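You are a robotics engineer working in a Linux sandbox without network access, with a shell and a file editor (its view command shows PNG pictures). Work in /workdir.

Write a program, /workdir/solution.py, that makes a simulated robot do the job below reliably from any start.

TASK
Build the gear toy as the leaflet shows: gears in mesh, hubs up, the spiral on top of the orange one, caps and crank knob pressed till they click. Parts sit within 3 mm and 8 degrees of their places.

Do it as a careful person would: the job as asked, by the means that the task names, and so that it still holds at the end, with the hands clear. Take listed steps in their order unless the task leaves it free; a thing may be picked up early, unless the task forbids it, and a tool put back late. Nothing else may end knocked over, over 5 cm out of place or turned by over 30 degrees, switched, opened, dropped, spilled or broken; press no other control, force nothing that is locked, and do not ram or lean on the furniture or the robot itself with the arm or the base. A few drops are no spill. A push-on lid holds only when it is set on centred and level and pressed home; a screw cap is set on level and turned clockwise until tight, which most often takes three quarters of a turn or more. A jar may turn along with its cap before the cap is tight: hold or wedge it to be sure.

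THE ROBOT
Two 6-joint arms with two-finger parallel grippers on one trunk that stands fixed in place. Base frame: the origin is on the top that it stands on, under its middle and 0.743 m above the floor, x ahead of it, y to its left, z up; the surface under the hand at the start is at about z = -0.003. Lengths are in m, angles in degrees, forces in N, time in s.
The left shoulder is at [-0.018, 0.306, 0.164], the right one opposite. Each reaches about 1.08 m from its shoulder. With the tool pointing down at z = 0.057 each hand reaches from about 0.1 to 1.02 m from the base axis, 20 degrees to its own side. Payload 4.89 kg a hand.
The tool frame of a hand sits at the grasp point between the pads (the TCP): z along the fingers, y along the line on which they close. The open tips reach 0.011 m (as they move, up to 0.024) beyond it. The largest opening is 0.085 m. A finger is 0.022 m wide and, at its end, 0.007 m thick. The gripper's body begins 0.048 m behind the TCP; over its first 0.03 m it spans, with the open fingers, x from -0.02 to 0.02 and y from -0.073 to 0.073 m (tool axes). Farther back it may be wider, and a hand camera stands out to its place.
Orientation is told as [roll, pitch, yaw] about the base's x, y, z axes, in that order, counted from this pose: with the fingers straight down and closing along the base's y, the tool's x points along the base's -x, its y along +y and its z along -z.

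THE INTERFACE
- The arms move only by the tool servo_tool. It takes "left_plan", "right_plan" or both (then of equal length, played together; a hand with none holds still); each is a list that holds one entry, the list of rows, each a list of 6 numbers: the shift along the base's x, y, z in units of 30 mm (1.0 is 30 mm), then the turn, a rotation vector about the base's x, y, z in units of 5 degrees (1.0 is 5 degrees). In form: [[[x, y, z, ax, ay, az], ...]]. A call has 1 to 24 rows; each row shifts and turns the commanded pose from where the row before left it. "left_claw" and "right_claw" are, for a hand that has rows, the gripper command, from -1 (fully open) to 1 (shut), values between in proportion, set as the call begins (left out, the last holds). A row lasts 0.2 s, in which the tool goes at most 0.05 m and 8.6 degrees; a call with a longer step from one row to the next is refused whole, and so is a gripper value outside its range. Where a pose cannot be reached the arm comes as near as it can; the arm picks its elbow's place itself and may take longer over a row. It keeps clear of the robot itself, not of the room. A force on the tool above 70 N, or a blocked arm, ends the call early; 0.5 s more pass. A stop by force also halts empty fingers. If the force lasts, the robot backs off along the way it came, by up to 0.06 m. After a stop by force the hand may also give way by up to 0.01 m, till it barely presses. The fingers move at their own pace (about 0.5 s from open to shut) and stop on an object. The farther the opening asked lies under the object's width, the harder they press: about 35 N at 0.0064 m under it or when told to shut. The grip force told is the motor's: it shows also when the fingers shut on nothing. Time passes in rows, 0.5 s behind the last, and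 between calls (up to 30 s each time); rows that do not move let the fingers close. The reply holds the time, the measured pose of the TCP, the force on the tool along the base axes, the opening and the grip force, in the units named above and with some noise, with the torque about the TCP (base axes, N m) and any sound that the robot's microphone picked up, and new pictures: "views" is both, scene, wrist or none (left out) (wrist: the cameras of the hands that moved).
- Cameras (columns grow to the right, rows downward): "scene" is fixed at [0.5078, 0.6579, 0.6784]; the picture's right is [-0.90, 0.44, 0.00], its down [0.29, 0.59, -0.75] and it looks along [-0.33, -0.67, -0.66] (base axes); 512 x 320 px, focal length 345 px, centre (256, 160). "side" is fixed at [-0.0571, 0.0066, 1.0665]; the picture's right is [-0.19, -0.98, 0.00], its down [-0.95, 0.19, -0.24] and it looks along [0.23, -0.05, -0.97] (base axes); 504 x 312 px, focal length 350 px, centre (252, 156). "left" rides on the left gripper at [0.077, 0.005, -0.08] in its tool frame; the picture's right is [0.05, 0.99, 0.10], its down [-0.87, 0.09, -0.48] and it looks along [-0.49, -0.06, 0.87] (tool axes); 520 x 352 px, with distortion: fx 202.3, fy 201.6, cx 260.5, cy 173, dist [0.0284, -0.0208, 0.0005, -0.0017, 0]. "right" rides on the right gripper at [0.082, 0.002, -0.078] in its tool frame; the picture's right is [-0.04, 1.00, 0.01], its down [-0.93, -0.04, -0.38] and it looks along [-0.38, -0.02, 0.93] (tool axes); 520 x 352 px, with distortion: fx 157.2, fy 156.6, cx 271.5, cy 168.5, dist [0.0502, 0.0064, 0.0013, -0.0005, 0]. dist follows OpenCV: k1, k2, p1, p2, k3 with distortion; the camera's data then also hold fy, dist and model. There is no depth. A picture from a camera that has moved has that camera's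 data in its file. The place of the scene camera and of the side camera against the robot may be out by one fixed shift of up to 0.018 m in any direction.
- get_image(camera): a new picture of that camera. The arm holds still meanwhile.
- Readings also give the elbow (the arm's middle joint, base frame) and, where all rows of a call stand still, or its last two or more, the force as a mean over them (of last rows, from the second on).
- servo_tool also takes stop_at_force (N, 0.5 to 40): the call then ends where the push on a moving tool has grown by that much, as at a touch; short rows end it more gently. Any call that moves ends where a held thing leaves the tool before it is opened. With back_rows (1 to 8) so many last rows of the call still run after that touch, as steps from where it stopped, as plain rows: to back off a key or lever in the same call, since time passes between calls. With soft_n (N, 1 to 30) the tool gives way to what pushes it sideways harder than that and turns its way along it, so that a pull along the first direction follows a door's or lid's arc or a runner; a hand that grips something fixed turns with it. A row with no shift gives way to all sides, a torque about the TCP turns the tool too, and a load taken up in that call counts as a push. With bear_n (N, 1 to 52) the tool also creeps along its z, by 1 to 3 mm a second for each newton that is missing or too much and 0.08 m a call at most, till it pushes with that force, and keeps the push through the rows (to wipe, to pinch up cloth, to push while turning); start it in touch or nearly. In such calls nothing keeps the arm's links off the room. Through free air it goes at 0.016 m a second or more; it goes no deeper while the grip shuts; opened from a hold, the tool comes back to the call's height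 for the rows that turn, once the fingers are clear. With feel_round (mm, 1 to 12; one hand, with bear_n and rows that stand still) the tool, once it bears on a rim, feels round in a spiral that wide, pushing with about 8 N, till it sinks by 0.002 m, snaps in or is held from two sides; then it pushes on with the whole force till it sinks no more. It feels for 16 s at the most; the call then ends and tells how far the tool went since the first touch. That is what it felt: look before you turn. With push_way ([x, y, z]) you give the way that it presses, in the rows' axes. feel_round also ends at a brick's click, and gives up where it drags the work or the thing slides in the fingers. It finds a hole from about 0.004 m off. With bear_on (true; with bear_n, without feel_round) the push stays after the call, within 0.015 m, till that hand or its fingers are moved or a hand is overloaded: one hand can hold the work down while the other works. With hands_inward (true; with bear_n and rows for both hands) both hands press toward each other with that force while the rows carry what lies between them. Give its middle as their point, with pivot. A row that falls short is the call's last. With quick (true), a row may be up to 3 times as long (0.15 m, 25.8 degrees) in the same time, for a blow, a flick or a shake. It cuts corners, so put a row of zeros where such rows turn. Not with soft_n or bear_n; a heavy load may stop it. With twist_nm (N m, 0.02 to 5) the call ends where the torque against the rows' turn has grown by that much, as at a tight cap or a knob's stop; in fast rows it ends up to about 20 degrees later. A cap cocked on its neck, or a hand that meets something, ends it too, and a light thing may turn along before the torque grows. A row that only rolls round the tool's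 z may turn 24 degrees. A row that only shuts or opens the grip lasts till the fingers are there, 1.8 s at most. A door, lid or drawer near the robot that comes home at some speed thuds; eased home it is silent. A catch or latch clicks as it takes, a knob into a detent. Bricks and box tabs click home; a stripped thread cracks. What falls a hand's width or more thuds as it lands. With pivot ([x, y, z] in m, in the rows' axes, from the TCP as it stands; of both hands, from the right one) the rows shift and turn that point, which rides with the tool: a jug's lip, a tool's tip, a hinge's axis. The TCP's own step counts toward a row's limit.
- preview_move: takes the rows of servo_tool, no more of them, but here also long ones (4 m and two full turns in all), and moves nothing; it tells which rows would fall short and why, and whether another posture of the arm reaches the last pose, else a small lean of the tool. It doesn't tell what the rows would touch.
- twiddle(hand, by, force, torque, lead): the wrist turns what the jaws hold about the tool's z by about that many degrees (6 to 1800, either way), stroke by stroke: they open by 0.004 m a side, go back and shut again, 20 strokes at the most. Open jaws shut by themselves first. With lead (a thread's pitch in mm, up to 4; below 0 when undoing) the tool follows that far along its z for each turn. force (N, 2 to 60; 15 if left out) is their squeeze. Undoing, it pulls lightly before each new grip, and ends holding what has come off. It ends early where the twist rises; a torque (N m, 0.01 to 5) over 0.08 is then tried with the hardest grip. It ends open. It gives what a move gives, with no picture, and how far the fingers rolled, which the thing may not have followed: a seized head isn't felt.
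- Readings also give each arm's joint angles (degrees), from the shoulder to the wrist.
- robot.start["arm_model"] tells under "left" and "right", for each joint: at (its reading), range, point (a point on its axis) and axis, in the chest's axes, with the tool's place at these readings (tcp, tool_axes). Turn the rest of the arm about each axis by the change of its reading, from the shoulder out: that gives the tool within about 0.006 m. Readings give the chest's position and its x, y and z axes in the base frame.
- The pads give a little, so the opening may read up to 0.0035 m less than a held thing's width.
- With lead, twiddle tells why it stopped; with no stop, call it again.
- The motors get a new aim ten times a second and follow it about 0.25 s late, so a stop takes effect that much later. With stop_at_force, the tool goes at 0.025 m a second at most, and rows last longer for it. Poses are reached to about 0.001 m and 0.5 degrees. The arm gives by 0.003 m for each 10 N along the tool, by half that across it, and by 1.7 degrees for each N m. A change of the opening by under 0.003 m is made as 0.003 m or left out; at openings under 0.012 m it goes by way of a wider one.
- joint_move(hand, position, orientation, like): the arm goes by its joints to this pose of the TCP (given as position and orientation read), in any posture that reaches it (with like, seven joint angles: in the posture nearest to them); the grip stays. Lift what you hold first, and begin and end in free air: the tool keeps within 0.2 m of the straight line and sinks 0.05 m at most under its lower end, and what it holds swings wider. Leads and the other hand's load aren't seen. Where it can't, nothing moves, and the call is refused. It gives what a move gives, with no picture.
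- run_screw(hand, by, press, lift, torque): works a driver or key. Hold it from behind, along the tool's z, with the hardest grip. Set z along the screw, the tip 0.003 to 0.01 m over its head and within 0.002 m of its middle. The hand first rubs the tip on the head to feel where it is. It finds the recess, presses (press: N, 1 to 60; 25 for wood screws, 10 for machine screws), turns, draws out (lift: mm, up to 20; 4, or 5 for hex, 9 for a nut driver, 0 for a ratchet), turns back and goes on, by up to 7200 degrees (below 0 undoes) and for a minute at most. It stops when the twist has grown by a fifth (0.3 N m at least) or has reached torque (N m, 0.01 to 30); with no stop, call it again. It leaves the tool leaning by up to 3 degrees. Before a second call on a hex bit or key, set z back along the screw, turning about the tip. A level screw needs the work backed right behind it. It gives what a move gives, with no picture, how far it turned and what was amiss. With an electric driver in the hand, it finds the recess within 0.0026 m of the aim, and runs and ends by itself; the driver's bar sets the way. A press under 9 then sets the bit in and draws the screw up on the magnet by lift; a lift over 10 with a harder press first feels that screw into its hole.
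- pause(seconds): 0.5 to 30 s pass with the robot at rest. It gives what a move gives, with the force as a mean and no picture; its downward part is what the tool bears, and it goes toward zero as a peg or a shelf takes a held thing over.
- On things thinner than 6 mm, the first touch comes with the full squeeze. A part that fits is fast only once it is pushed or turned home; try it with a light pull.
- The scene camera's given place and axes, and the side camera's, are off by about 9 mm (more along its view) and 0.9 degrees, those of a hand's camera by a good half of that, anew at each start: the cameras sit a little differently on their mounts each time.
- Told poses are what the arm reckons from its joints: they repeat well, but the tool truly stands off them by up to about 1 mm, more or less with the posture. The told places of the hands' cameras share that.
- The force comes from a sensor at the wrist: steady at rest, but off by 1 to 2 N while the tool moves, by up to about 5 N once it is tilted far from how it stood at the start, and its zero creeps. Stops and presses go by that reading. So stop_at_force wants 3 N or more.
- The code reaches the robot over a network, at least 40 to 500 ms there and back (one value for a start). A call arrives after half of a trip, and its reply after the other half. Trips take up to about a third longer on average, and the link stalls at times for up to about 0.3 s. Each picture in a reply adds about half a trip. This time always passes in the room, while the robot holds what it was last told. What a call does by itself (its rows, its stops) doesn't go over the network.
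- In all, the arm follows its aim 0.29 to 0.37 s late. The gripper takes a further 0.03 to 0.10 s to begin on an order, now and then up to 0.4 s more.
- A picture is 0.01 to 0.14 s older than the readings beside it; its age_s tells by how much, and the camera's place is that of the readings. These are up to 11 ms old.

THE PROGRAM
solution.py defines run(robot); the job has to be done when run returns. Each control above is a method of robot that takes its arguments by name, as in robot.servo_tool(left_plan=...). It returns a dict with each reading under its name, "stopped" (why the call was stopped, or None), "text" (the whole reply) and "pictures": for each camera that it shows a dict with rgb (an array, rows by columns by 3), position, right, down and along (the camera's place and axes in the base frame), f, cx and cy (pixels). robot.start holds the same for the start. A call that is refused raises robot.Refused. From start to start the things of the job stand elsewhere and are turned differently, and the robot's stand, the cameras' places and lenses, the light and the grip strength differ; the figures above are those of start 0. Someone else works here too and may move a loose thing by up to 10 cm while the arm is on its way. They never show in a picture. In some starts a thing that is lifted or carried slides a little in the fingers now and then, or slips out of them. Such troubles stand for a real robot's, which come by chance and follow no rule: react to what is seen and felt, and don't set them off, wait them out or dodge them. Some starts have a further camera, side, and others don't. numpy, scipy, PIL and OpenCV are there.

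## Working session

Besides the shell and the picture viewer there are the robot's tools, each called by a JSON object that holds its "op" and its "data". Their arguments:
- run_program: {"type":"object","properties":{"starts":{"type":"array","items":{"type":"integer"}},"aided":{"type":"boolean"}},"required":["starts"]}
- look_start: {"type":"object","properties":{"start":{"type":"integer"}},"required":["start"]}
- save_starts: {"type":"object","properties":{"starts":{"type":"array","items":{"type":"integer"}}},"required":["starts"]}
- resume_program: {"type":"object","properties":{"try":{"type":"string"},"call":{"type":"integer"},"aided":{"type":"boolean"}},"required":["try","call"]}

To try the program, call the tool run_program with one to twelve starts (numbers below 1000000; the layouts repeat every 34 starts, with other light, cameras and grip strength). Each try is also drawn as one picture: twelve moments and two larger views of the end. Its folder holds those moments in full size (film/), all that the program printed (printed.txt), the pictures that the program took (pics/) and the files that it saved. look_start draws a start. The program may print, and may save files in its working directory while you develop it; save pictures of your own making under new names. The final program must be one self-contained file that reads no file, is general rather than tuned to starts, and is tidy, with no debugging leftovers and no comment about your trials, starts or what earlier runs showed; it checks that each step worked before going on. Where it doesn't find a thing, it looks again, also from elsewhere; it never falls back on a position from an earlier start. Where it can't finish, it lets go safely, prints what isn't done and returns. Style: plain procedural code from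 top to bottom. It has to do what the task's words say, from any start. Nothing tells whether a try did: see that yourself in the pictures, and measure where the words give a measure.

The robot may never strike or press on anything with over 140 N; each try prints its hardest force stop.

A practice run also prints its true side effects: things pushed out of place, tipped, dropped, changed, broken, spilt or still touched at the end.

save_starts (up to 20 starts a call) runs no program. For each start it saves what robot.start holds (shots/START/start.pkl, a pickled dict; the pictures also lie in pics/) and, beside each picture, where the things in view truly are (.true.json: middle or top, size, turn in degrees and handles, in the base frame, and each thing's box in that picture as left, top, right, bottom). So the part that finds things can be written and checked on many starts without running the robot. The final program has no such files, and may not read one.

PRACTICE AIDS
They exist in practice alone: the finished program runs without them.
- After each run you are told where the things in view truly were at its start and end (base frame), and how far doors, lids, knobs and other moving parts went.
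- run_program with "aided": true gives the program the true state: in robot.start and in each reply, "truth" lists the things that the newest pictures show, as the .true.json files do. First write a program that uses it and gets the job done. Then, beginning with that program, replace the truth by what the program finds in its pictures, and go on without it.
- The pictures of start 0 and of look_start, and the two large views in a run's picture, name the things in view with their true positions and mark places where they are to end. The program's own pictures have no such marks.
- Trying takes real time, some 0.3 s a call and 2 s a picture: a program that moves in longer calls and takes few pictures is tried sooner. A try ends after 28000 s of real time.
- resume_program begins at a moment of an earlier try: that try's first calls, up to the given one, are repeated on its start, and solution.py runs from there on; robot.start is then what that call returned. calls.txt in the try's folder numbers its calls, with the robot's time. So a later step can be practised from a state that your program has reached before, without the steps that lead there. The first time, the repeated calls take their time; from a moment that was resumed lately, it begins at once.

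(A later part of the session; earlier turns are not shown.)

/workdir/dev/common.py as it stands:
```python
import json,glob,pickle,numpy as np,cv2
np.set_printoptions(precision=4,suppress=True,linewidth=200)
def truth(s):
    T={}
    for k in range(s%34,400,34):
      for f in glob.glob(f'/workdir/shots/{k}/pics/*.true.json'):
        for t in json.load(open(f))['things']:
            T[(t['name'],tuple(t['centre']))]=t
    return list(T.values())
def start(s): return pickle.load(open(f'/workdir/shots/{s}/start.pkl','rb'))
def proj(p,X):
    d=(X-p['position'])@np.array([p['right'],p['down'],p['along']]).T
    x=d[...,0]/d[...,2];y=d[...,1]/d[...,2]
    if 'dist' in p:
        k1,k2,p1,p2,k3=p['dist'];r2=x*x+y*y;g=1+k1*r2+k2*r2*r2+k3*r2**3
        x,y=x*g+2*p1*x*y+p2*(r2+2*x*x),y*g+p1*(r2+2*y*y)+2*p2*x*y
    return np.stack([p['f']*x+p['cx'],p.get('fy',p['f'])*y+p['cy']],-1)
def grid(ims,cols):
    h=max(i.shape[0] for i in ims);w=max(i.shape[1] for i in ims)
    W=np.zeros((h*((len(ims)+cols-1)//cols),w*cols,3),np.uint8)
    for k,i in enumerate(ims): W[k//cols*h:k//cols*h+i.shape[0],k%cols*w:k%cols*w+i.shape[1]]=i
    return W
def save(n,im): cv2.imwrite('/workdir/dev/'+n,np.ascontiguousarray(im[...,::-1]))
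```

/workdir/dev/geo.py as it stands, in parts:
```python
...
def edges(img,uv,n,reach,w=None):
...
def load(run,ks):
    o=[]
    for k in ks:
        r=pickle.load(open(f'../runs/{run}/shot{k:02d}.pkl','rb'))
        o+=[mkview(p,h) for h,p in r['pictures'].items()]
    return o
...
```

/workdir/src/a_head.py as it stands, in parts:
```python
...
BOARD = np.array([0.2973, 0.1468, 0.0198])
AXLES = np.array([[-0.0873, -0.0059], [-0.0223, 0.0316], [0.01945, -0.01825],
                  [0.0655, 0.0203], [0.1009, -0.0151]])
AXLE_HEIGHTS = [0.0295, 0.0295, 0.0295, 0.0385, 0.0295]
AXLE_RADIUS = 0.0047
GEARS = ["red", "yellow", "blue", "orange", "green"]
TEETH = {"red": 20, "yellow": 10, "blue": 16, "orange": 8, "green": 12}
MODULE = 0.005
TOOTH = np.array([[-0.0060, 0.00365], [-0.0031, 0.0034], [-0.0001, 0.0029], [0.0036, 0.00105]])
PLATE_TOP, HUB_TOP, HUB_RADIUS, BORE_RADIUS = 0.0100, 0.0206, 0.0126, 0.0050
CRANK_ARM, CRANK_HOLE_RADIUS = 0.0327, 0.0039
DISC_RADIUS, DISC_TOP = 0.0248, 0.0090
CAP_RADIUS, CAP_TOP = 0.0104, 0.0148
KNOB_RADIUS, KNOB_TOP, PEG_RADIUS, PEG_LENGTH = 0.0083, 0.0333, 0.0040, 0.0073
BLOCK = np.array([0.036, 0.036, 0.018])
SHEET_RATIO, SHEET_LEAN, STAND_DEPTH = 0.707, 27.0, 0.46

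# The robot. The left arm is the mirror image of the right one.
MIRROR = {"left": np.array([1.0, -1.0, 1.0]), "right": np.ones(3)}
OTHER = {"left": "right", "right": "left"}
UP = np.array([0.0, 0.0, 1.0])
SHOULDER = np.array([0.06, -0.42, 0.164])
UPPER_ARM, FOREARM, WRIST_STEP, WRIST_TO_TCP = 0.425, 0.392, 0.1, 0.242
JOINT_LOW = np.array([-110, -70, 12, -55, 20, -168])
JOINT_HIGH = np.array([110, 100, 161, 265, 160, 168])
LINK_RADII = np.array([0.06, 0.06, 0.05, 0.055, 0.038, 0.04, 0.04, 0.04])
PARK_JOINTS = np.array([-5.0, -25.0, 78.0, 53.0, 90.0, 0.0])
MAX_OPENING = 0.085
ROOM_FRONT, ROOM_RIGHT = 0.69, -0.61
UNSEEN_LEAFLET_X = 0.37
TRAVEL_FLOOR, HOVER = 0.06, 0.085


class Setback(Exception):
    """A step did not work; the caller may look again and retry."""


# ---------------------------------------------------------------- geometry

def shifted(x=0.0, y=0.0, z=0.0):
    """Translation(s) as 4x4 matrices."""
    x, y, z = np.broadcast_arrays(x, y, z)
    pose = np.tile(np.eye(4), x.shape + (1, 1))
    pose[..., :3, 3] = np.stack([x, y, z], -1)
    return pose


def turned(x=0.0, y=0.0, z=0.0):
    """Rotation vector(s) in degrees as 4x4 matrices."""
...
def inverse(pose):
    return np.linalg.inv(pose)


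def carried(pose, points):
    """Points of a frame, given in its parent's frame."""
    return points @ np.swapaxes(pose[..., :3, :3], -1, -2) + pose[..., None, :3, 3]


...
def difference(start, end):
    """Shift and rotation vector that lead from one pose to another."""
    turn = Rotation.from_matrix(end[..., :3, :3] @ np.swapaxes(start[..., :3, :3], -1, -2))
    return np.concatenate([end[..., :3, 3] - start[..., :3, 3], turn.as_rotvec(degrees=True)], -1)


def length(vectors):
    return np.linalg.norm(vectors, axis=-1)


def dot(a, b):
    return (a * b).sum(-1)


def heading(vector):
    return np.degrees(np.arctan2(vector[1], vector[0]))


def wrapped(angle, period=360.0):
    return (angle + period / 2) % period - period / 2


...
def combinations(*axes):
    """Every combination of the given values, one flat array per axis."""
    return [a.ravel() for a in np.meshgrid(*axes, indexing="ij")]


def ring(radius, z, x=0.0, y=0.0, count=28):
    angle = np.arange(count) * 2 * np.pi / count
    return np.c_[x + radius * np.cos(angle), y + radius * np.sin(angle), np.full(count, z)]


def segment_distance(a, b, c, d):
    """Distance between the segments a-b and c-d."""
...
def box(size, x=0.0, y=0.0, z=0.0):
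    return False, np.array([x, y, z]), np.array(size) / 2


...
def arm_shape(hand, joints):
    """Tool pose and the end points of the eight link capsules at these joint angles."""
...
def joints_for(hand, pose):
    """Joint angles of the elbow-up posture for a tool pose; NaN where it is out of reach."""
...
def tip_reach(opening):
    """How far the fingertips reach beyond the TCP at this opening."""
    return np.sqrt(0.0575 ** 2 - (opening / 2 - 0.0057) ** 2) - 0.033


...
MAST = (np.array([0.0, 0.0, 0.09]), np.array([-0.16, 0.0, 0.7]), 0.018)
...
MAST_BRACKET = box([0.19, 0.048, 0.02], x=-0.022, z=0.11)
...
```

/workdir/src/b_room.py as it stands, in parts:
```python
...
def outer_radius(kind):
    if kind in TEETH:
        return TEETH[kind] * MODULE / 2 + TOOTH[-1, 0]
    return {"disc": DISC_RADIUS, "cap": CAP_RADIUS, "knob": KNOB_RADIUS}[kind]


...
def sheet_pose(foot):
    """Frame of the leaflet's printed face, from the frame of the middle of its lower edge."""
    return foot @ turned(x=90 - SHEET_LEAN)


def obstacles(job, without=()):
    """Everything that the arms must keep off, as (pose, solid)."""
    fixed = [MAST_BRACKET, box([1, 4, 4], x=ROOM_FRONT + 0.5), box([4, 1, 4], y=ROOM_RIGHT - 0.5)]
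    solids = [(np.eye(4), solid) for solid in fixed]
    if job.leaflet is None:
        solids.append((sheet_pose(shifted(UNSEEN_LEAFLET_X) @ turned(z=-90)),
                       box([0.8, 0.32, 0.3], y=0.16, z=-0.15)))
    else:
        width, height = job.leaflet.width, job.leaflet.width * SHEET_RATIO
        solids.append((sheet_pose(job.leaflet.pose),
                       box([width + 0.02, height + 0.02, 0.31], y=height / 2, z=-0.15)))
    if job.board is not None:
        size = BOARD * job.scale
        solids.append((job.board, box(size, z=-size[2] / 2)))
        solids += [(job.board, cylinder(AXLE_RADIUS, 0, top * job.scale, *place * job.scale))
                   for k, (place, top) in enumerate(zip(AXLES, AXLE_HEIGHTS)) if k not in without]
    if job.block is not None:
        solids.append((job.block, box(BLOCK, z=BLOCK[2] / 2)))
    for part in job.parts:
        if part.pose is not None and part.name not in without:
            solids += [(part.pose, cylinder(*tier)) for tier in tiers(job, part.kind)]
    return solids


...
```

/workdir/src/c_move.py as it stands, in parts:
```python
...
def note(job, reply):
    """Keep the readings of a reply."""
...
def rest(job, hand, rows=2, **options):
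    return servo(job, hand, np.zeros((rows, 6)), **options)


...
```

```bash
cd /workdir && python - <<'EOF'
p='/workdir/src/a_head.py';s=open(p).read()
s=s.replace('''SHEET_RATIO, SHEET_LEAN, STAND_DEPTH = 0.707, 27.0, 0.46
''','''SHEET_RATIO, SHEET_LEAN, STAND_DEPTH = 0.707, 27.0, 0.46

# Hue, saturation and brightness (the table's is 1) of each kind of thing.
COLOURS = {"red": (0, 0.6, 0.6), "yellow": (43, 0.68, 0.85), "blue": (220, 0.62, 0.65),
           "orange": (20, 0.7, 0.7), "green": (131, 0.48, 0.48), "disc": (33, 0.36, 0.8),
           "cap": (20, 0.33, 0.42), "knob": (33, 0.39, 1.0), "block": (33, 0.38, 1.0),
           "board": (33, 0.38, 1.15)}
# The leaflet's coloured pictures, by which its stand is located: red, green, blue and wood.
SHEET_PRINT = ["...www.........r........w....www.bb.....",
               "..wWWWWWww...rrrrw..wwwwWw...rrr.bb.ww..",
               "...wwwwWWw...wwwwwwwrrrwwwwwwwwwwwwwwww.",
               "................wwwwwrwwwwwww.....wwww..",
               ".........w..................w...........",
               "...........ww...........................",
               ".wwwwWw.......ggww..wwwwww....wrww..w...",
               ".....wwww..bb.wwww..ww..wwww...ww.......",
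               "...b.wwww...wwwww....bb....w............",
               ".............ww.........................",
               "............wrrWWwww.....wwWWWWWwwwwwww.",
               "...........wWrrWw...wWww.wWrrWWw..wwwww.",
               "..wrrwwww..wwwWWwbb.wwww.wrrrrwbbb.wgww.",
               "..wwrw...........wwwwww..wWWrWw...wwwww.",
               "........................................"]
PRINT_TINTS = {".": (0, 0), "w": (0.1, 0.15), "W": (0.2, 0.25), "r": (0.45, 0.03),
               "g": (-0.15, 0.15), "b": (-0.12, -0.2)}
''')
s=s.replace("ROOM_FRONT, ROOM_RIGHT = 0.69, -0.61\nUNSEEN_LEAFLET_X = 0.37\n","UNSEEN_LEAFLET_X, UNSEEN_WALL_Y, TABLE_WIDTH = 0.37, -0.53, 1.2\n")
open(p,'w').write(s)
p='/workdir/src/b_room.py';s=open(p).read()
a=s.index("    fixed = [MAST_BRACKET");b=s.index("    if job.board is not None:")
s=s[:a]+'''    solids = [(np.eye(4), MAST_BRACKET), (job.wall, box([4, 1, 4], y=-0.505)),
              (job.wall, box([4, 1, 0.2], y=TABLE_WIDTH + 0.56))]
    if job.leaflet is None:
        solids.append((sheet_pose(shifted(UNSEEN_LEAFLET_X) @ turned(z=-90)),
                       box([0.8, 0.32, 0.3], y=0.16, z=-0.15)))
    else:
        width, height = job.leaflet.width, job.leaflet.width * SHEET_RATIO
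        solids.append((sheet_pose(job.leaflet.pose),
                       box([width + 0.02, height + 0.02, 0.308], y=height / 2, z=-0.15)))
        back = inverse(job.wall) @ job.leaflet.pose @ shifted(y=width * STAND_DEPTH)
        solids.append((job.wall, box([1, 4, 4], x=back[0, 3] + 0.51)))
'''+s[b:]
open(p,'w').write(s)
EOF
cat > src/d_see.py <<'EOF'


# ---------------------------------------------------------------- cameras

def view_from(job, hand):
    """The hand camera's picture in the last reply, with all that is needed to measure in it."""
    picture = job.reply["pictures"][hand]
    told = shifted(*picture["position"])
    axes = np.array([picture["right"], picture["down"], picture["along"]]).T
    told[:3, :3] = Rotation.from_matrix(axes).as_matrix()
    view = SimpleNamespace(
        hand=hand, told=told, tool=job.pose[hand], rgb=picture["rgb"].astype(np.float32),
        focal=np.array([picture["f"], picture.get("fy", picture["f"])]),
        centre=np.array([picture["cx"], picture["cy"]]) - 0.5,
        dist=np.array(picture.get("dist", np.zeros(5)), float))
    fingers = [carried(view.tool, hull) for hull in finger_hulls(job.width[hand])]
    view.open = (~silhouette(job, view, fingers) & ~robot_mask(job, view)).astype(np.float32)
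    balance_colours(job, view)
    return view


def look(job, hand):
    rest(job, hand, views="wrist")
    return view_from(job, hand)


def camera_of(job, view):
    return view.told @ job.mount[view.hand]


def pixels_of(view, local):
    """Pixels of points in the camera's frame; far outside the picture for what it cannot see."""
    flat = local[..., :2] / np.maximum(local[..., 2:], 1e-4)
    x, y = np.moveaxis(flat / np.maximum(length(flat)[..., None] / 2.4, 1), -1, 0)
    k1, k2, p1, p2, k3 = view.dist
    squares = np.linspace(0, 5.8, 59)
    rising = 1 + 3 * k1 * squares + 5 * k2 * squares ** 2 + 7 * k3 * squares ** 3 > 0.1
    r2 = np.minimum(x * x + y * y, squares[np.cumprod(rising) > 0][-1])
    bent = flat * (1 + k1 * r2 + k2 * r2 ** 2 + k3 * r2 ** 3)[..., None]
    bent += np.stack([2 * p1 * x * y + p2 * (r2 + 2 * x * x),
                      2 * p2 * x * y + p1 * (r2 + 2 * y * y)], -1)
    return np.clip(bent * view.focal + view.centre, -9000, 9000)


def project(job, view, points):
    camera = camera_of(job, view)
    return pixels_of(view, (points - camera[:3, 3]) @ camera[:3, :3])


def sample(image, pixels):
    """Bilinear values of an image at these pixels; zero outside."""
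    flat = pixels.reshape(-1, 2).astype(np.float32)
    padded = np.resize(flat, (len(flat) // 1000 + 1, 1000, 2))
    values = cv2.remap(image.astype(np.float32, copy=False), padded, None, cv2.INTER_LINEAR)
    channels = image.shape[2:]
    return values.reshape((-1,) + channels)[:len(flat)].reshape(pixels.shape[:-1] + channels)


def silhouette(job, view, hulls):
    """Mask of the pixels that these convex bodies cover."""
    mask = np.zeros(view.rgb.shape[:2], np.uint8)
    camera = camera_of(job, view)
    for hull in hulls:
        hull = hull[(hull - camera[:3, 3]) @ camera[:3, 2] > 0.005]
        if len(hull):
            corners = np.round(project(job, view, hull)).astype(np.int32)
            cv2.fillConvexPoly(mask, cv2.convexHull(corners), 1)
    return mask > 0


def finger_hulls(opening):
    """Convex bodies in the tool frame that hold the fingers, with a little to spare."""
    tip, half = tip_reach(opening), opening / 2
    sections = [(0.013, half - 0.001, half + 0.009, tip + 0.001),
                (0.014, half - 0.001, half + 0.016, tip - 0.036),
                (0.021, half - 0.002, half + 0.03, tip - 0.042),
                (0.022, 0, 0.055 + 0.4 * half, -0.06)]
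    levels = [np.array([[x, y, z] for x in (-wide, wide) for y in (inner, outer)])
              for wide, inner, outer, z in sections]
    return [np.r_[a, b] * [1, side, 1] for a, b in zip(levels, levels[1:]) for side in (1, -1)]


def robot_mask(job, view):
    """Mask of the pixels in which a hand camera sees the arms or the mast."""
    height, width = view.rgb.shape[:2]
    grid = np.stack(np.meshgrid(np.arange(3.5, width, 8), np.arange(3.5, height, 8)), -1)
    rays = np.dstack([(grid - view.centre) / view.focal, np.ones(grid.shape[:2])])
    for _ in range(6):
        rays[..., :2] += 0.4 * (grid - pixels_of(view, rays)) / view.focal
    camera = camera_of(job, view)
    far = carried(camera, 1.5 * rays / length(rays)[..., None])
    capsules = [MAST[:2] + (0.03,), (0.045 * UP, 0.09 * UP, 0.048),
                (np.array([-0.1, 0, 0.11]), np.array([0.055, 0, 0.11]), 0.03)]
    for hand, pose in job.pose.items():
        _, starts, ends = arm_shape(hand, joints_for(hand, pose))
        capsules += list(zip(starts, ends, LINK_RADII + 0.004))[:5 if hand == view.hand else 8]
    capsules.append((*carried(job.pose[OTHER[view.hand]], np.outer([-0.15, -0.02], UP)), 0.08))
    hidden = np.any([segment_distance(camera[:3, 3], far, a, b) < r for a, b, r in capsules], 0)
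    return cv2.resize(hidden.astype(np.float32), (width, height)) > 0.5


def balance_colours(job, view):
    """Scale a picture so that the table is grey with brightness 1; close-ups reuse the last scale."""
    x, y = combinations(np.arange(0, 0.5, 0.01), np.arange(-0.5, 0.5, 0.01))
    pixels = project(job, view, np.c_[x, y, np.full(len(x), job.table)])
    colours = sample(view.rgb, pixels)[sample(view.open, pixels) > 0.99] + 1
    if view.told[2, 3] > 0.27 and len(colours) > 300:
        colours = colours[colours.sum(1) >= np.percentile(colours.sum(1), 30)]
        level = colours.mean(1, keepdims=True)
        job.greys[view.hand].append(np.median(colours / level, 0) * np.median(level))
    view.rgb /= np.median(job.greys[view.hand] or [view.rgb.mean((0, 1))], 0).astype(np.float32)


def tint_of(rgb):
    """Red against green and green against blue, whatever the brightness."""
    return -np.diff(rgb, axis=-1) / (rgb.max(-1, keepdims=True) + 0.04)


def colour_match(kind, rgb):
    """1 for a colour that is just this kind's, falling to 0 for a foreign one."""
    hue, saturation, value = cv2.cvtColor(np.float32([[rgb]]), cv2.COLOR_RGB2HSV)[0, 0]
    own = COLOURS[kind]
    misfit = [wrapped(hue - own[0]) / (18 if kind in ("blue", "green") else 7),
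              (saturation - own[1]) / 0.11, np.log((value + 0.01) / own[2]) / 0.35]
    return 1 / (1 + (np.sum(np.square(misfit)) / 12) ** 2)


def blend(job, views, points, measure):
    """Mean over the views of a measure of the colour at these points, and the views' weight."""
    total, weights = 0, 1e-9
    for view in views:
        pixels = project(job, view, points)
        offset = view.told[:3, 3] - points
        seen = sample(view.open, pixels) > 0.99
        if job.leaflet is not None:
            seen &= ~behind_leaflet(job, view.told[:3, 3], points)
        weight = (seen * offset[..., 2] ** 2 / length(offset) ** 5)[..., None]
        total, weights = total + weight * sample(measure(view.rgb), pixels), weights + weight
    return total / weights, weights[..., 0]


def behind_leaflet(job, eye, points):
    frame = inverse(sheet_pose(job.leaflet.pose))
    eye, points = carried(frame, eye[None])[0], carried(frame, points)
    share = np.clip(eye[2] / np.maximum(eye[2] - points[..., 2], 1e-6), 0, 1)
    across = np.minimum(np.abs(eye[0] + share * (points[..., 0] - eye[0])), np.abs(points[..., 0]))
    return (points[..., 2] < 0) & (across < job.leaflet.width / 2 + 0.005)


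# ---------------------------------------------------------------- finding things

def best_guess(job, score, middle, spread):
    """The values within a range that score best, by a random search that narrows down."""
    guesses = middle + np.multiply(spread, job.random.uniform(-1, 1, (500, len(middle))))
    for scatter in (0.15, 0.1, 0.06, 0.03, 0.015):
        best = guesses[np.argsort(-score(guesses))[:6]]
        noise = job.random.normal(0, scatter, (120, len(middle)))
        guesses = np.r_[best, np.repeat(best, 20, 0) + noise * spread]
    scores = score(guesses)
    return guesses[scores.argmax()], scores.max()


def find_leaflet(job, views):
    """Locate the leaflet's stand by matching its coloured pictures."""
    printed = np.array([[PRINT_TINTS[c] for c in row] for row in SHEET_PRINT], float)
    printed = ndimage.gaussian_filter(printed, (0.5, 1, 0))[:, ::2].reshape(-1, 2)
    up, across = combinations(0.58 - 0.04 * np.arange(15), -0.4875 + 0.05 * np.arange(20))
    blurred = [SimpleNamespace(**{**vars(v), "rgb": cv2.GaussianBlur(tint_of(v.rgb), (0, 0), 3)})
               for v in views]

    def score(guesses):
        x, y, yaw, width = guesses.T
        points = carried(sheet_pose(shifted(x, y, job.table) @ turned(z=yaw)),
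                         width[:, None, None] * np.c_[across, up, 0 * up])
        tints = blend(job, blurred, points, np.asarray)[0]
        a, b = tints - tints.mean(1, keepdims=True), printed - printed.mean(0)
        return (a * b).sum((1, 2)) / np.sqrt((a * a).sum((1, 2)) * (b * b).sum() + 1e-9)

    job.leaflet = None
    for _ in range(3):
        (x, y, yaw, width), match = best_guess(job, score, [0.48, 0, -90, 0.42], [0.12, 0.2, 18, 0.04])
        if match > 0.7:
            job.leaflet = SimpleNamespace(pose=shifted(x, y, job.table) @ turned(z=yaw), width=width)
            return match
    raise Setback("the leaflet's stand was not found")


def find_wall(job, views):
    """Locate the table's right edge, behind which the wall stands."""
    along, across = np.arange(-0.12, 0.22, 0.005), np.array([-0.003, 0.003])

    def score(guesses):
        line = np.stack(np.broadcast_arrays(along[:, None], across, 0), -1).reshape(-1, 3)
        points = carried(shifted(0.32, guesses[:, 0], job.table) @ turned(z=guesses[:, 1]), line)
        total = 0
        for view in views:
            pixels = project(job, view, points).reshape(len(guesses), -1, 2, 2)
            step = np.diff(np.log(sample(view.rgb, pixels) + 0.05), axis=2)[:, :, 0]
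            seen = sample(view.open, pixels).min(2) > 0.99
            total = total + (seen * np.minimum(length(step), 0.25)).mean(1)
        return total

    (y, yaw), strength = best_guess(job, score, [-0.66, 0], [0.16, 10])
    job.wall = shifted(0.32, y) @ turned(z=yaw)
    return strength


def gear_outline(kind):
    """Corners of a gear's teeth; one tooth points along x."""
    half = TOOTH + [TEETH[kind] * MODULE / 2, 0]
    half[0, 0] = np.sqrt(half[0, 0] ** 2 - half[0, 1] ** 2)
    tooth = np.c_[np.r_[half * [1, -1], half[::-1]], np.full(8, PLATE_TOP)]
    return carried(turned(z=np.arange(TEETH[kind]) * 360 / TEETH[kind]), tooth).reshape(-1, 3)


def rounded_rectangle(size, radius, z):
    corners = ring(radius, z, count=48)[1::2]
    return corners + np.sign(corners) * [size[0] / 2 - radius, size[1] / 2 - radius, 0]


def footprint(kind):
    """A thing's outline as it lies on the table, and the turns in which it is looked for."""
    if kind in TEETH:
        return gear_outline(kind), np.arange(4) * 90 / TEETH[kind]
    if kind == "knob":
        return rounded_rectangle([KNOB_TOP + 0.003, 2 * KNOB_RADIUS], 0.005, 0), np.arange(0, 180, 10)
    if kind == "block":
        return rounded_rectangle(BLOCK, 0.001, 0), np.arange(0, 90, 10)
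    if kind == "board":
        return rounded_rectangle(BOARD, 0.0143, 0), np.arange(0, 180, 2)
    return ring(outer_radius(kind), 0), [0]


def table_map(job, views, low, high, cell, height):
    """The table from above, at a height over it: its colours and where something coloured is."""
    x, y = np.meshgrid(np.arange(low[0], high[0], cell), np.arange(low[1], high[1], cell))
    points = np.dstack([x, y, np.full(x.shape, job.table + height)])

    def measure(rgb):
        vivid = length(tint_of(cv2.GaussianBlur(rgb, (0, 0), 0.7)))
        return np.dstack([rgb, np.clip((vivid - 0.08) / 0.07, 0, 1)])

    values, weight = blend(job, views, points, measure)
    across = carried(inverse(job.wall), points)[..., 1]
    seen = (weight > 0.3) & (across > 0) & (across < TABLE_WIDTH)
    return SimpleNamespace(points=points, cell=cell, rgb=values[..., :3], seen=np.float32(seen),
                           filled=np.float32(values[..., 3] * seen))


def sightings(job, chart, kind):
    """Places on a map where a thing of this kind may lie, each with a score up to 1."""
    outline, yaws = footprint(kind)
    reach = int((length(outline[:, :2]).max() + 0.008) / chart.cell)
    overlaps, shapes = [], []
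    for yaw in yaws:
        shape = np.zeros((4 * (2 * reach + 1),) * 2, np.float32)
        corners = carried(turned(z=yaw), outline)[:, :2] * job.scale / chart.cell
        cv2.fillPoly(shape, [np.round(4 * (corners + reach) + 1.5).astype(np.int32)], 1)
        shape = cv2.resize(shape, None, fx=0.25, fy=0.25, interpolation=cv2.INTER_AREA)
        rim = np.float32(ndimage.distance_transform_edt(shape < 0.5) * chart.cell < 0.007) - shape
        rim *= shape.sum() / rim.sum()
        inside, visible, around = (cv2.filter2D(image, -1, kernel, borderType=cv2.BORDER_CONSTANT)
                                   for image, kernel in ((chart.filled, shape), (chart.seen, shape),
                                                         (chart.filled, rim)))
        overlaps.append(inside / (np.maximum(visible, 0.8 * shape.sum()) + around))
        shapes.append(np.argwhere(shape > 0.9) - reach)
    turn, overlap = np.argmax(overlaps, 0), np.max(overlaps, 0)
    found = []
    for row, column in np.argwhere((overlap == ndimage.maximum_filter(overlap, reach)) & (overlap > 0.45)):
        cells = tuple(np.clip(shapes[turn[row, column]] + [row, column], 0, np.array(turn.shape) - 1).T)
        colour = np.median(chart.rgb[cells][chart.filled[cells] >= np.median(chart.filled[cells]) - 0.1], 0)
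        pose = shifted(*chart.points[row, column, :2], job.table) @ turned(z=yaws[turn[row, column]])
        found.append(SimpleNamespace(kind=kind, pose=pose, colour=colour, overlap=overlap[row, column],
                                     score=(overlap[row, column] - 0.3) / 0.7 * colour_match(kind, colour)))
    return sorted(found, key=lambda sighting: -sighting.score)


# ---------------------------------------------------------------- measuring by edges

WARM, DARK = np.array([1.5, 0, -1.5]), np.full(3, -0.5)


def contour(points, tint=None, solid=False, behind=()):
    """A visible line of a thing: a closed curve, or the silhouette of a convex solid."""
    return SimpleNamespace(points=points, tint=tint, solid=solid, behind=behind)


def lathed(profile, x=0.0, y=0.0):
    return np.concatenate([ring(radius, z, x, y) for radius, z in profile])


def contours_of(kind, bare_axles=()):
    """The lines by which a thing is measured, at scale 1."""
    if kind in TEETH:
        hub = [lathed([(HUB_RADIUS, PLATE_TOP), (HUB_RADIUS, HUB_TOP)])]
        lines = [contour(gear_outline(kind), behind=hub), contour(ring(HUB_RADIUS, HUB_TOP)),
                 contour(ring(BORE_RADIUS, HUB_TOP), DARK)]
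        if kind == "red":
            lines.append(contour(ring(CRANK_HOLE_RADIUS, PLATE_TOP, CRANK_ARM), DARK, behind=hub))
        return lines
    if kind == "disc":
        return [contour(lathed([(DISC_RADIUS, 0), (DISC_RADIUS, DISC_TOP)]), WARM, True)]
    if kind == "cap":
        return [contour(lathed([(CAP_RADIUS, 0), (CAP_RADIUS, CAP_TOP - 0.003),
                                (CAP_RADIUS - 0.001, CAP_TOP - 0.001), (CAP_RADIUS - 0.003, CAP_TOP)]),
                        WARM + DARK / 4, True)]
    if kind == "knob":
        body = lathed([(KNOB_RADIUS, 0), (KNOB_RADIUS, KNOB_TOP - 0.003),
                       (KNOB_RADIUS - 0.001, KNOB_TOP - 0.001), (KNOB_RADIUS - 0.003, KNOB_TOP)])
        peg = lathed([(PEG_RADIUS, 0), (PEG_RADIUS, 0.0006 - PEG_LENGTH), (PEG_RADIUS - 0.0006, -PEG_LENGTH)])
        return [contour(body, WARM, True, [peg]), contour(peg, WARM, True, [body])]
    if kind == "block":
        return [contour(np.r_[rounded_rectangle(BLOCK, 0.001, 0), rounded_rectangle(BLOCK, 0.001, BLOCK[2])],
                        WARM, True)]
    axles = [lathed([(AXLE_RADIUS, 0), (AXLE_RADIUS, AXLE_HEIGHTS[k] - 0.001),
                     (AXLE_RADIUS - 0.001, AXLE_HEIGHTS[k])], *AXLES[k]) for k in bare_axles]
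    return ([contour(rounded_rectangle(BOARD, 0.0143, -0.0014), WARM, behind=axles)]
            + [contour(axle, DARK, True) for axle in axles])


def trace(view, to_camera, line):
    """Evenly spaced points along a contour as a camera sees it, and their outward normals."""
    pixels = pixels_of(view, carried(to_camera, line.points)).astype(np.float32)
    first = cv2.convexHull(pixels, returnPoints=False)[:, 0] if line.solid else np.arange(len(pixels))
    if cv2.contourArea(pixels[first], True) < 0:
        first = first[::-1]
    second = np.roll(first, -1)
    sides = pixels[second] - pixels[first]
    spans = np.clip(length(sides), 1e-6, 600)
    stations = np.arange(0.01, spans.sum(), max(1.5, spans.sum() / 400))
    k = np.minimum(np.searchsorted(spans.cumsum(), stations), len(spans) - 1)
    share = ((spans.cumsum()[k] - stations) / spans[k])[:, None]
    points = line.points[first[k]] * share + line.points[second[k]] * (1 - share)
    return points, sides[k, ::-1] * [1, -1] / np.maximum(length(sides[k]), 1e-6)[:, None]


def edge_offsets(view, pixels, normals, reach, tint):
    """How far along each normal the picture's edge lies, and how strong it is (0 for none)."""
    along = np.arange(-reach - 2, reach + 2.01, 0.25)
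    profiles = sample(view.rgb, pixels[:, None] + along[:, None] * normals[:, None])
    slope = 4 * ndimage.gaussian_filter1d(profiles, 2.8, axis=1, order=1)[:, 7:-7]
    slope = length(slope) if tint is None else -slope @ tint
    before, at, after = slope[:, :-2], slope[:, 1:-1], slope[:, 2:]
    peaks = np.where((at >= before) & (at >= after) & (at > 0.015), at, 0)
    best = np.arange(len(peaks)), (peaks / (1 + (along[8:-8] / reach) ** 2)).argmax(1)
    nudge = 0.125 * (before - after)[best] / np.minimum((before - 2 * at + after)[best], -1e-9)
    return along[8:-8][best[1]] + np.clip(nudge, -0.125, 0.125), peaks[best]


def moved_by(values):
    return shifted(*values[:3]) @ turned(*values[3:6])


def fit(job, views, lines, pose, spreads, reaches=(5, 3, 2, 1.5), covers=()):
    """Adjust a pose till its contours lie on the pictures' edges.

    The spreads say how far each value may change: shift and turn in the thing's own frame,
    then optionally its scale and the six values of each hand camera's mount.
    """
    spreads = np.r_[spreads, np.zeros(19 - len(spreads))]
    free, values = np.flatnonzero(spreads), np.zeros(19)
    clear = [view.open * ~silhouette(job, view, covers) for view in views]

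    def mounts(v):
        return {hand: job.mount[hand] @ moved_by(v[k:k + 6]) for hand, k in zip(MIRROR, (7, 13))}

    def to_cameras(v):
        thing, mount = pose @ moved_by(v) @ np.diag([job.scale + v[6]] * 3 + [1]), mounts(v)
        return [inverse(view.told @ mount[view.hand]) @ thing for view in views]

    def errors(v, marks):
        return np.concatenate([dot(pixels_of(view, carried(frame, m[:, :3])) - m[:, 3:5], m[:, 5:7])
                               for view, frame, m in zip(views, to_cameras(v), marks)])

    for reach in reaches:
        marks = [edge_marks(view, frame, lines, mask, reach)
                 for view, frame, mask in zip(views, to_cameras(values), clear)]
        strength, seen, index = np.concatenate(marks)[:, 7:].T
        for _ in range(3):
            error = errors(values, marks)
            slopes = np.array([errors(values + 1e-3 * spreads * (np.arange(19) == k), marks) - error
                               for k in free]) * 1e3
            weight = np.minimum(strength / 0.07, 1) / (1 + (error / max(0.35, reach / 3)) ** 2)
            step = np.linalg.solve((slopes * weight) @ slopes.T + np.eye(len(free)),
                                   (slopes * weight) @ error + values[free] / spreads[free])
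            values[free] -= step * spreads[free]
    hit = np.minimum(strength / 0.035, 1) * np.exp(-(errors(values, marks) / 1.0) ** 2)
    return SimpleNamespace(
        pose=pose @ moved_by(values), scale=job.scale + values[6], mounts=mounts(values),
        quality=hit.sum() / max(seen.sum(), 0.25 * len(seen)),
        by_line=[hit[index == k].sum() / max(seen[index == k].sum(), 1) for k in range(len(lines))])


def edge_marks(view, to_camera, lines, clear, reach):
    """Rows of model point, edge pixel, normal, edge strength, whether in sight, and line number."""
    rows = []
    for k, line in enumerate(lines):
        points, normals = trace(view, to_camera, line)
        pixels = pixels_of(view, carried(to_camera, points))
        offset, strength = edge_offsets(view, pixels, normals, reach, line.tint)
        edge = pixels + offset[:, None] * normals
        seen = sample(clear, np.array([pixels, edge - 2 * normals, edge + 2 * normals])).min(0) > 0.99
        for body in line.behind:
            hull = cv2.convexHull(pixels_of(view, carried(to_camera, body)).astype(np.float32))
            seen &= np.array([cv2.pointPolygonTest(hull, p, True) < -1 for p in pixels.tolist()])
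        rows.append(np.c_[points, edge, normals, strength * seen, seen, np.full(len(seen), k)])
    return np.concatenate(rows)
EOF
cat > dev/off.py <<'EOF'
import sys,glob,time,os
from common import *
for f in sorted(glob.glob('/workdir/src/*.py')): exec(compile(open(f).read(),f,'exec'))
def mkjob():
    return SimpleNamespace(robot=None, pose={}, width={}, table=-0.005, scale=0.97, board=None, leaflet=None, block=None, parts=[], random=np.random.default_rng(0),mount={h:np.eye(4) for h in MIRROR},greys={h:[] for h in MIRROR},wall=shifted(y=UNSEEN_WALL_Y))
def survey_views(job,s):
    S=pickle.load(open(sorted(glob.glob(f'/workdir/runs/*_start{s}/survey.pkl'))[-1],'rb'));V=[]
    for r in S[1:]:
        note(job,r)
        for h in r['pictures']: V.append(view_from(job,h))
    return V
def tr(s,name): return [t for t in truth(s) if name in t['name']]
def u8(rgb): return (rgb*150).clip(0,255).astype(np.uint8)
def overlay(job,v,lines,pose,size=400,w=None):
    F=inverse(camera_of(job,v))@pose@np.diag([job.scale]*3+[1])
    U=np.concatenate([pixels_of(v,carried(F,trace(v,F,l)[0])) for l in lines]);Uc=np.clip(U,0,[520,352])
    c=np.round((Uc.max(0)+Uc.min(0))/2);w=w or int(np.ptp(Uc,axis=0).max()*.7+8)*2;z=size/w
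    im=cv2.resize(cv2.getRectSubPix(u8(v.rgb+.15*(1-v.open[...,None])*np.float32([0,0,1])),(w,w),tuple(c+.5)),(size,size),interpolation=cv2.INTER_CUBIC)
    for q in U: cv2.circle(im,tuple(((q-c-.5)*z+size/2-.5).round().astype(int)),0,(0,255,255))
    return im
EOF
cd dev && cat > t9.py <<'EOF'
from off import *
ims=[]
for s in [0,3,5,8,10,13,16,17,27,31]:
    job=mkjob();t0=time.time();V=survey_views(job,s);L=tr(s,'leaflet')[0];z=L['foot_top_z'][0];t1=time.time()
    m=find_leaflet(job,V);t2=time.time();F=shifted(*L['centre'][:2],z)@turned(z=L['yaw'])@shifted(y=-L['size'][1]/2)
    st=find_wall(job,[v for v in V if v.hand=='right']);t3=time.time()
    print(s,'leaf',round(m,2),difference(F,job.leaflet.pose)[[0,1,5]],round(job.leaflet.width-L['size'][0],3),'wall',round(st,2),job.wall[1,3].round(3),heading(job.wall[:2,0]).round(1))
    ch=table_map(job,V,(0,-.45),(.6,.45),.003,.019);b=sightings(job,ch,'board')[0];t4=time.time()
    P=shifted(z=.019)@b.pose
    sp=[.01,.01,.01,0,0,3,.03]+[.004]*3+[.5]*3+[.004]*3+[.5]*3
    f=fit(job,V,contours_of('board'),P,sp,(10,6,3));job.mount=f.mounts;job.scale=f.scale
    fs=[fit(job,V,contours_of('board',range(5)),f.pose@turned(z=a),sp,(3,2,1.5)) for a in(0,180)];f=max(fs,key=lambda f:f.quality);t5=time.time()
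    job.mount=f.mounts;job.scale=f.scale;job.board=f.pose;job.table=f.pose[2,3]-BOARD[2]*f.scale;B=tr(s,'board')[0]
    print('  board',round(b.score,2),[round(g.quality,2) for g in fs],f.pose[:2,3]-B['centre'][:2],round(heading(f.pose[:2,0])-B['yaw'],1),round(f.scale*BOARD[0]-B['size'][0],4),round(job.table-z,4))
    ch=table_map(job,V,(-.06,-.72),(.7,.72),.002,.01);t6=time.time()
    for kind in GEARS+['disc','knob','cap','block']:
        S=sightings(job,ch,kind);T=tr(s,kind)
        print('   ',kind,' '.join(f"{x.score:.2f}/{x.overlap:.2f}"+('*%d'%(1000*d) if (d:=min([length(x.pose[:2,3]-t['centre'][:2]) for t in T]+[1]))<.01 else '') for x in S[:len(T)+3]),end=';')
    print('\n  t',np.diff([t0,t1,t2,t3,t4,t5,t6,time.time()]).round(1))
    im=u8(ch.rgb*(.5+.5*ch.seen[...,None]));ims.append(cv2.resize(np.ascontiguousarray(im.transpose(1,0,2)[::-1,::-1]),None,fx=.74,fy=.74,interpolation=cv2.INTER_AREA))
save('a.png',grid(ims,3))
EOF
python t9.py
```

```text
0 leaf 0.84 [ 0.0051  0.0031 -1.7195] 0.001 wall 0.96 -0.602 -5.6
  board 0.5 [np.float64(0.74), np.float64(0.95)] [ 0.0004 -0.001 ] -0.2 0.0012 -0.0013
    red 0.50/0.66*1 0.05/0.59 0.05/0.59 0.05/0.59;    yellow 0.50/0.65*4 0.34/0.72 0.33/0.69 0.28/0.70;    blue 0.54/0.68*3 0.07/0.70 0.02/0.58 0.02/0.58;    orange 0.50/0.65*1 0.26/0.65 0.24/0.58 0.19/0.59;    green 0.54/0.68*1 0.10/0.74 0.07/0.73 0.06/0.58;    disc 0.70/0.79 0.67/0.77*3 0.41/0.77 0.41/0.61;    knob 0.66/0.76*2 0.51/0.66 0.50/0.65 0.46/0.62;    cap 0.69/0.79*0 0.68/0.77*0 0.64/0.75*3 0.61/0.73*3 0.55/0.69*1 0.39/0.60 0.34/0.60 0.28/0.62;    block 0.57/0.70 0.45/0.62 0.44/0.61;
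  t [0.1 1.  0.1 1.1 1.  0.6 2.8]
3 leaf 0.84 [-0.0018  0.0081 -0.604 ] 0.004 wall 0.97 -0.547 -0.5
  board 0.51 [np.float64(0.8), np.float64(0.97)] [0.0002 0.0006] 0.2 0.0004 -0.0002
    red 0.47/0.63*0 0.04/0.58 0.04/0.59 0.04/0.58;    yellow 0.51/0.66*3 0.37/0.71 0.34/0.71 0.22/0.57;    blue 0.61/0.73*0 0.09/0.67 0.01/0.58 0.01/0.58 0.01/0.55;    orange 0.55/0.72*1 0.35/0.56 0.35/0.56 0.34/0.56;    green 0.56/0.70*0 0.11/0.73 0.07/0.65 0.06/0.58;    disc 0.68/0.78 0.62/0.73*2 0.57/0.77 0.43/0.61;    knob 0.70/0.79*2 0.49/0.65 0.44/0.61 0.44/0.63;    cap 0.70/0.79*1 0.65/0.76*0 0.62/0.74*0 0.52/0.66*1 0.51/0.66*0 0.32/0.57 0.29/0.70 0.27/0.57;    block 0.58/0.71 0.56/0.74 0.45/0.62;
  t [0.1 0.5 0.1 1.  0.9 0.5 1.8]
5 leaf 0.84 [ 0.0017 -0.0012  1.782 ] 0.011 wall 0.76 -0.606 5.1
  board 0.59 [np.float64(0.98), np.float64(0.74)] [ 0.0013 -0.0001] 0.3 0.0006 -0.0017
    red 0.52/0.68*0 0.04/0.59 0.04/0.59 0.04/0.59;    yellow 0.62/0.74*3 0.32/0.72 0.28/0.71 0.25/0.58;    blue 0.56/0.69*1 0.10/0.74 0.02/0.58 0.02/0.58;    orange 0.49/0.64*1 0.24/0.65 0.23/0.60 0.18/0.55;    green 0.50/0.65*1 0.08/0.73 0.07/0.58 0.06/0.58;    disc 0.77/0.84*2 0.69/0.79 0.43/0.61 0.42/0.60;    knob 0.66/0.76*2 0.49/0.64 0.48/0.64 0.46/0.63;    cap 0.65/0.76*3 0.63/0.74*2 0.63/0.74*1 0.59/0.72*1 0.38/0.70 0.37/0.69 0.36/0.56*4 0.28/0.60;    block 0.59/0.72 0.51/0.66 0.44/0.61;
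  t [0.1 0.6 0.1 1.  1.  0.6 1.8]
8 leaf 0.8 [ 0.0081 -0.0024 -0.9299] -0.015 wall 0.7 -0.59 0.2
  board 0.52 [np.float64(0.8), np.float64(0.96)] [ 0.001  -0.0011] 0.2 0.0012 -0.0028
    red 0.54/0.68*2 0.05/0.59 0.05/0.59 0.04/0.59;    yellow 0.48/0.64*2 0.30/0.71 0.29/0.69 0.24/0.69;    blue 0.56/0.70*1 0.08/0.70 0.02/0.58 0.02/0.58;    orange 0.49/0.64*1 0.26/0.56 0.26/0.56 0.25/0.56;    green 0.57/0.70*0 0.08/0.72 0.07/0.74 0.05/0.58;    disc 0.67/0.77 0.64/0.75*2 0.42/0.60 0.41/0.60;    knob 0.62/0.74*4 0.48/0.64 0.45/0.62 0.44/0.61;    cap 0.72/0.80*0 0.71/0.80*1 0.63/0.75*1 0.57/0.70*5 0.47/0.68*1 0.31/0.61 0.28/0.60 0.28/0.69;    block 0.58/0.70 0.46/0.62 0.44/0.61;
  t [0.1 0.6 0.1 1.1 1.  0.6 3. ]
10 leaf 0.85 [ 0.0023 -0.0031 -0.112 ] -0.003 wall 0.68 -0.574 6.0
  board 0.65 [np.float64(0.77), np.float64(0.97)] [0.0004 0.0002] 0.5 0.0012 -0.0018
    red 0.61/0.73*1 0.05/0.59 0.05/0.59 0.05/0.59;    yellow 0.58/0.71*0 0.34/0.70 0.31/0.71 0.26/0.71;    blue 0.62/0.73*1 0.07/0.66 0.02/0.58 0.02/0.58;    orange 0.61/0.73*2 0.26/0.61 0.17/0.57 0.16/0.67;    green 0.59/0.76*2 0.10/0.73 0.08/0.73 0.08/0.58;    disc 0.71/0.80*0 0.66/0.76 0.49/0.76 0.44/0.69;    knob 0.73/0.81*2 0.50/0.65 0.49/0.64 0.45/0.62;    cap 0.66/0.76*0 0.65/0.78*1 0.64/0.75*1 0.48/0.64*1 0.43/0.61*1 0.28/0.58 0.27/0.70 0.26/0.57;    block 0.66/0.76 0.47/0.63 0.46/0.75;
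  t [0.1 0.6 0.1 1.  1.3 0.6 2.1]
13 leaf 0.71 [ 0.0091 -0.0029  0.5065] -0.031 wall 0.78 -0.538 2.0
  board 0.72 [np.float64(0.77), np.float64(0.93)] [0.0005 0.0001] 0.0 0.0013 -0.0024
    red 0.50/0.71*3 0.06/0.59 0.05/0.59 0.05/0.59;    yellow 0.56/0.71*1 0.19/0.72 0.17/0.72 0.16/0.58;    blue 0.56/0.69*1 0.07/0.70 0.02/0.59 0.01/0.59;    orange 0.46/0.74*3 0.20/0.60 0.20/0.60 0.16/0.63;    green 0.57/0.70*2 0.07/0.74 0.05/0.58 0.05/0.58;    disc 0.73/0.82*4 0.49/0.73 0.45/0.70 0.41/0.60;    knob 0.71/0.80*3 0.46/0.63 0.45/0.62 0.44/0.61;    cap 0.69/0.79*1 0.68/0.78*1 0.67/0.77*0 0.54/0.68*2 0.40/0.59 0.36/0.72*1 0.30/0.58 0.30/0.59;    block 0.47/0.64 0.47/0.69 0.45/0.62;
  t [0.1 0.6 0.1 1.  1.  0.6 1.9]
16 leaf 0.85 [-0.0086 -0.0007 -0.3112] -0.005 wall 0.96 -0.523 2.5
  board 0.65 [np.float64(0.89), np.float64(0.71)] [0.0006 0.0002] 0.7 0.0023 -0.0014
    red 0.46/0.62*5 0.05/0.59 0.05/0.59 0.05/0.59;    yellow 0.53/0.67*3 0.49/0.70 0.31/0.69 0.24/0.58;    blue 0.57/0.70*4 0.07/0.71 0.01/0.58 0.01/0.58;    orange 0.50/0.67*0 0.28/0.55 0.27/0.55 0.27/0.56;    green 0.56/0.69*2 0.09/0.71 0.09/0.61 0.08/0.61;    disc 0.62/0.73*2 0.60/0.78 0.42/0.60 0.42/0.60;    knob 0.65/0.75*2 0.46/0.63 0.44/0.61 0.44/0.61;    cap 0.69/0.78*2 0.65/0.76*2 0.63/0.75*0 0.59/0.74*1 0.59/0.72*2 0.24/0.69 0.23/0.67 0.23/0.58;    block 0.45/0.61 0.44/0.61 0.43/0.63;
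  t [0.1 0.5 0.1 1.1 1.9 0.7 2.1]
17 leaf 0.8 [ 0.0067 -0.0018  1.6968] -0.002 wall 0.62 -0.637 -0.7
  board 0.74 [np.float64(0.79), np.float64(0.98)] [ 0.0008 -0.0002] -0.2 -0.0005 -0.002
    red 0.52/0.69*2 0.06/0.59 0.06/0.59 0.06/0.59;    yellow 0.57/0.71*2 0.47/0.73 0.32/0.69 0.27/0.68;    blue 0.56/0.69*1 0.11/0.70 0.01/0.58 0.01/0.59;    orange 0.50/0.65*0 0.23/0.56 0.23/0.59 0.22/0.64;    green 0.57/0.70*0 0.09/0.73 0.07/0.73 0.06/0.59;    disc 0.64/0.75 0.61/0.73*1 0.46/0.80 0.45/0.69;    knob 0.67/0.77*3 0.48/0.64 0.44/0.61 0.44/0.61;    cap 0.68/0.78*0 0.64/0.75*2 0.63/0.75*1 0.62/0.75*3 0.55/0.72*2 0.34/0.69 0.34/0.58 0.32/0.58;    block 0.55/0.68 0.45/0.62 0.43/0.61;
  t [0.1 0.7 0.1 1.2 1.5 0.9 2. ]
27 leaf 0.85 [-0.0007 -0.0015 -0.0531] -0.008 wall 0.58 -0.689 4.1
  board 0.81 [np.float64(0.73), np.float64(0.94)] [ 0.0004 -0.0006] -0.2 0.0013 -0.0021
    red 0.52/0.69*2 0.05/0.59 0.05/0.59 0.05/0.59;    yellow 0.45/0.61*3 0.42/0.70 0.35/0.72 0.31/0.70;    blue 0.58/0.71*1 0.10/0.73 0.02/0.58 0.01/0.58;    orange 0.48/0.63*2 0.24/0.62 0.21/0.58 0.16/0.59;    green 0.52/0.67*1 0.09/0.74 0.06/0.58 0.06/0.73;    disc 0.69/0.78*2 0.67/0.77 0.47/0.82 0.42/0.61;    knob 0.68/0.78*0 0.46/0.62 0.46/0.62 0.45/0.62;    cap 0.67/0.77*1 0.66/0.76*2 0.65/0.76*1 0.54/0.68*2 0.25/0.69 0.24/0.60 0.23/0.60 0.23/0.60;    block 0.48/0.64 0.46/0.62 0.44/0.61;
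  t [0.1 0.7 0.1 1.2 1.1 0.7 2.6]
31 leaf 0.87 [-0.0042  0.0033 -2.0439] -0.006 wall 0.97 -0.56 2.6
  board 0.75 [np.float64(0.74), np.float64(0.94)] [0.0004 0.0003] -0.3 0.0005 -0.0014
    red 0.50/0.65*3 0.05/0.59 0.05/0.59 0.05/0.59;    yellow 0.58/0.71*1 0.46/0.71 0.25/0.71 0.24/0.72;    blue 0.56/0.69*1 0.10/0.72 0.02/0.58 0.01/0.59;    orange 0.53/0.70*1 0.24/0.56 0.23/0.56 0.22/0.56;    green 0.55/0.68*1 0.08/0.73 0.08/0.66 0.06/0.58;    disc 0.72/0.80*2 0.69/0.79 0.51/0.79 0.43/0.60;    knob 0.63/0.74*3 0.48/0.65 0.45/0.62 0.45/0.61;    cap 0.62/0.73*0 0.55/0.69*1 0.51/0.69*2 0.34/0.61*2 0.33/0.69 0.32/0.57*2 0.31/0.59 0.29/0.58;    block 0.54/0.68 0.49/0.74 0.47/0.63;
  t [0.1 0.7 0.1 1.3 1.1 0.7 2. ]
```

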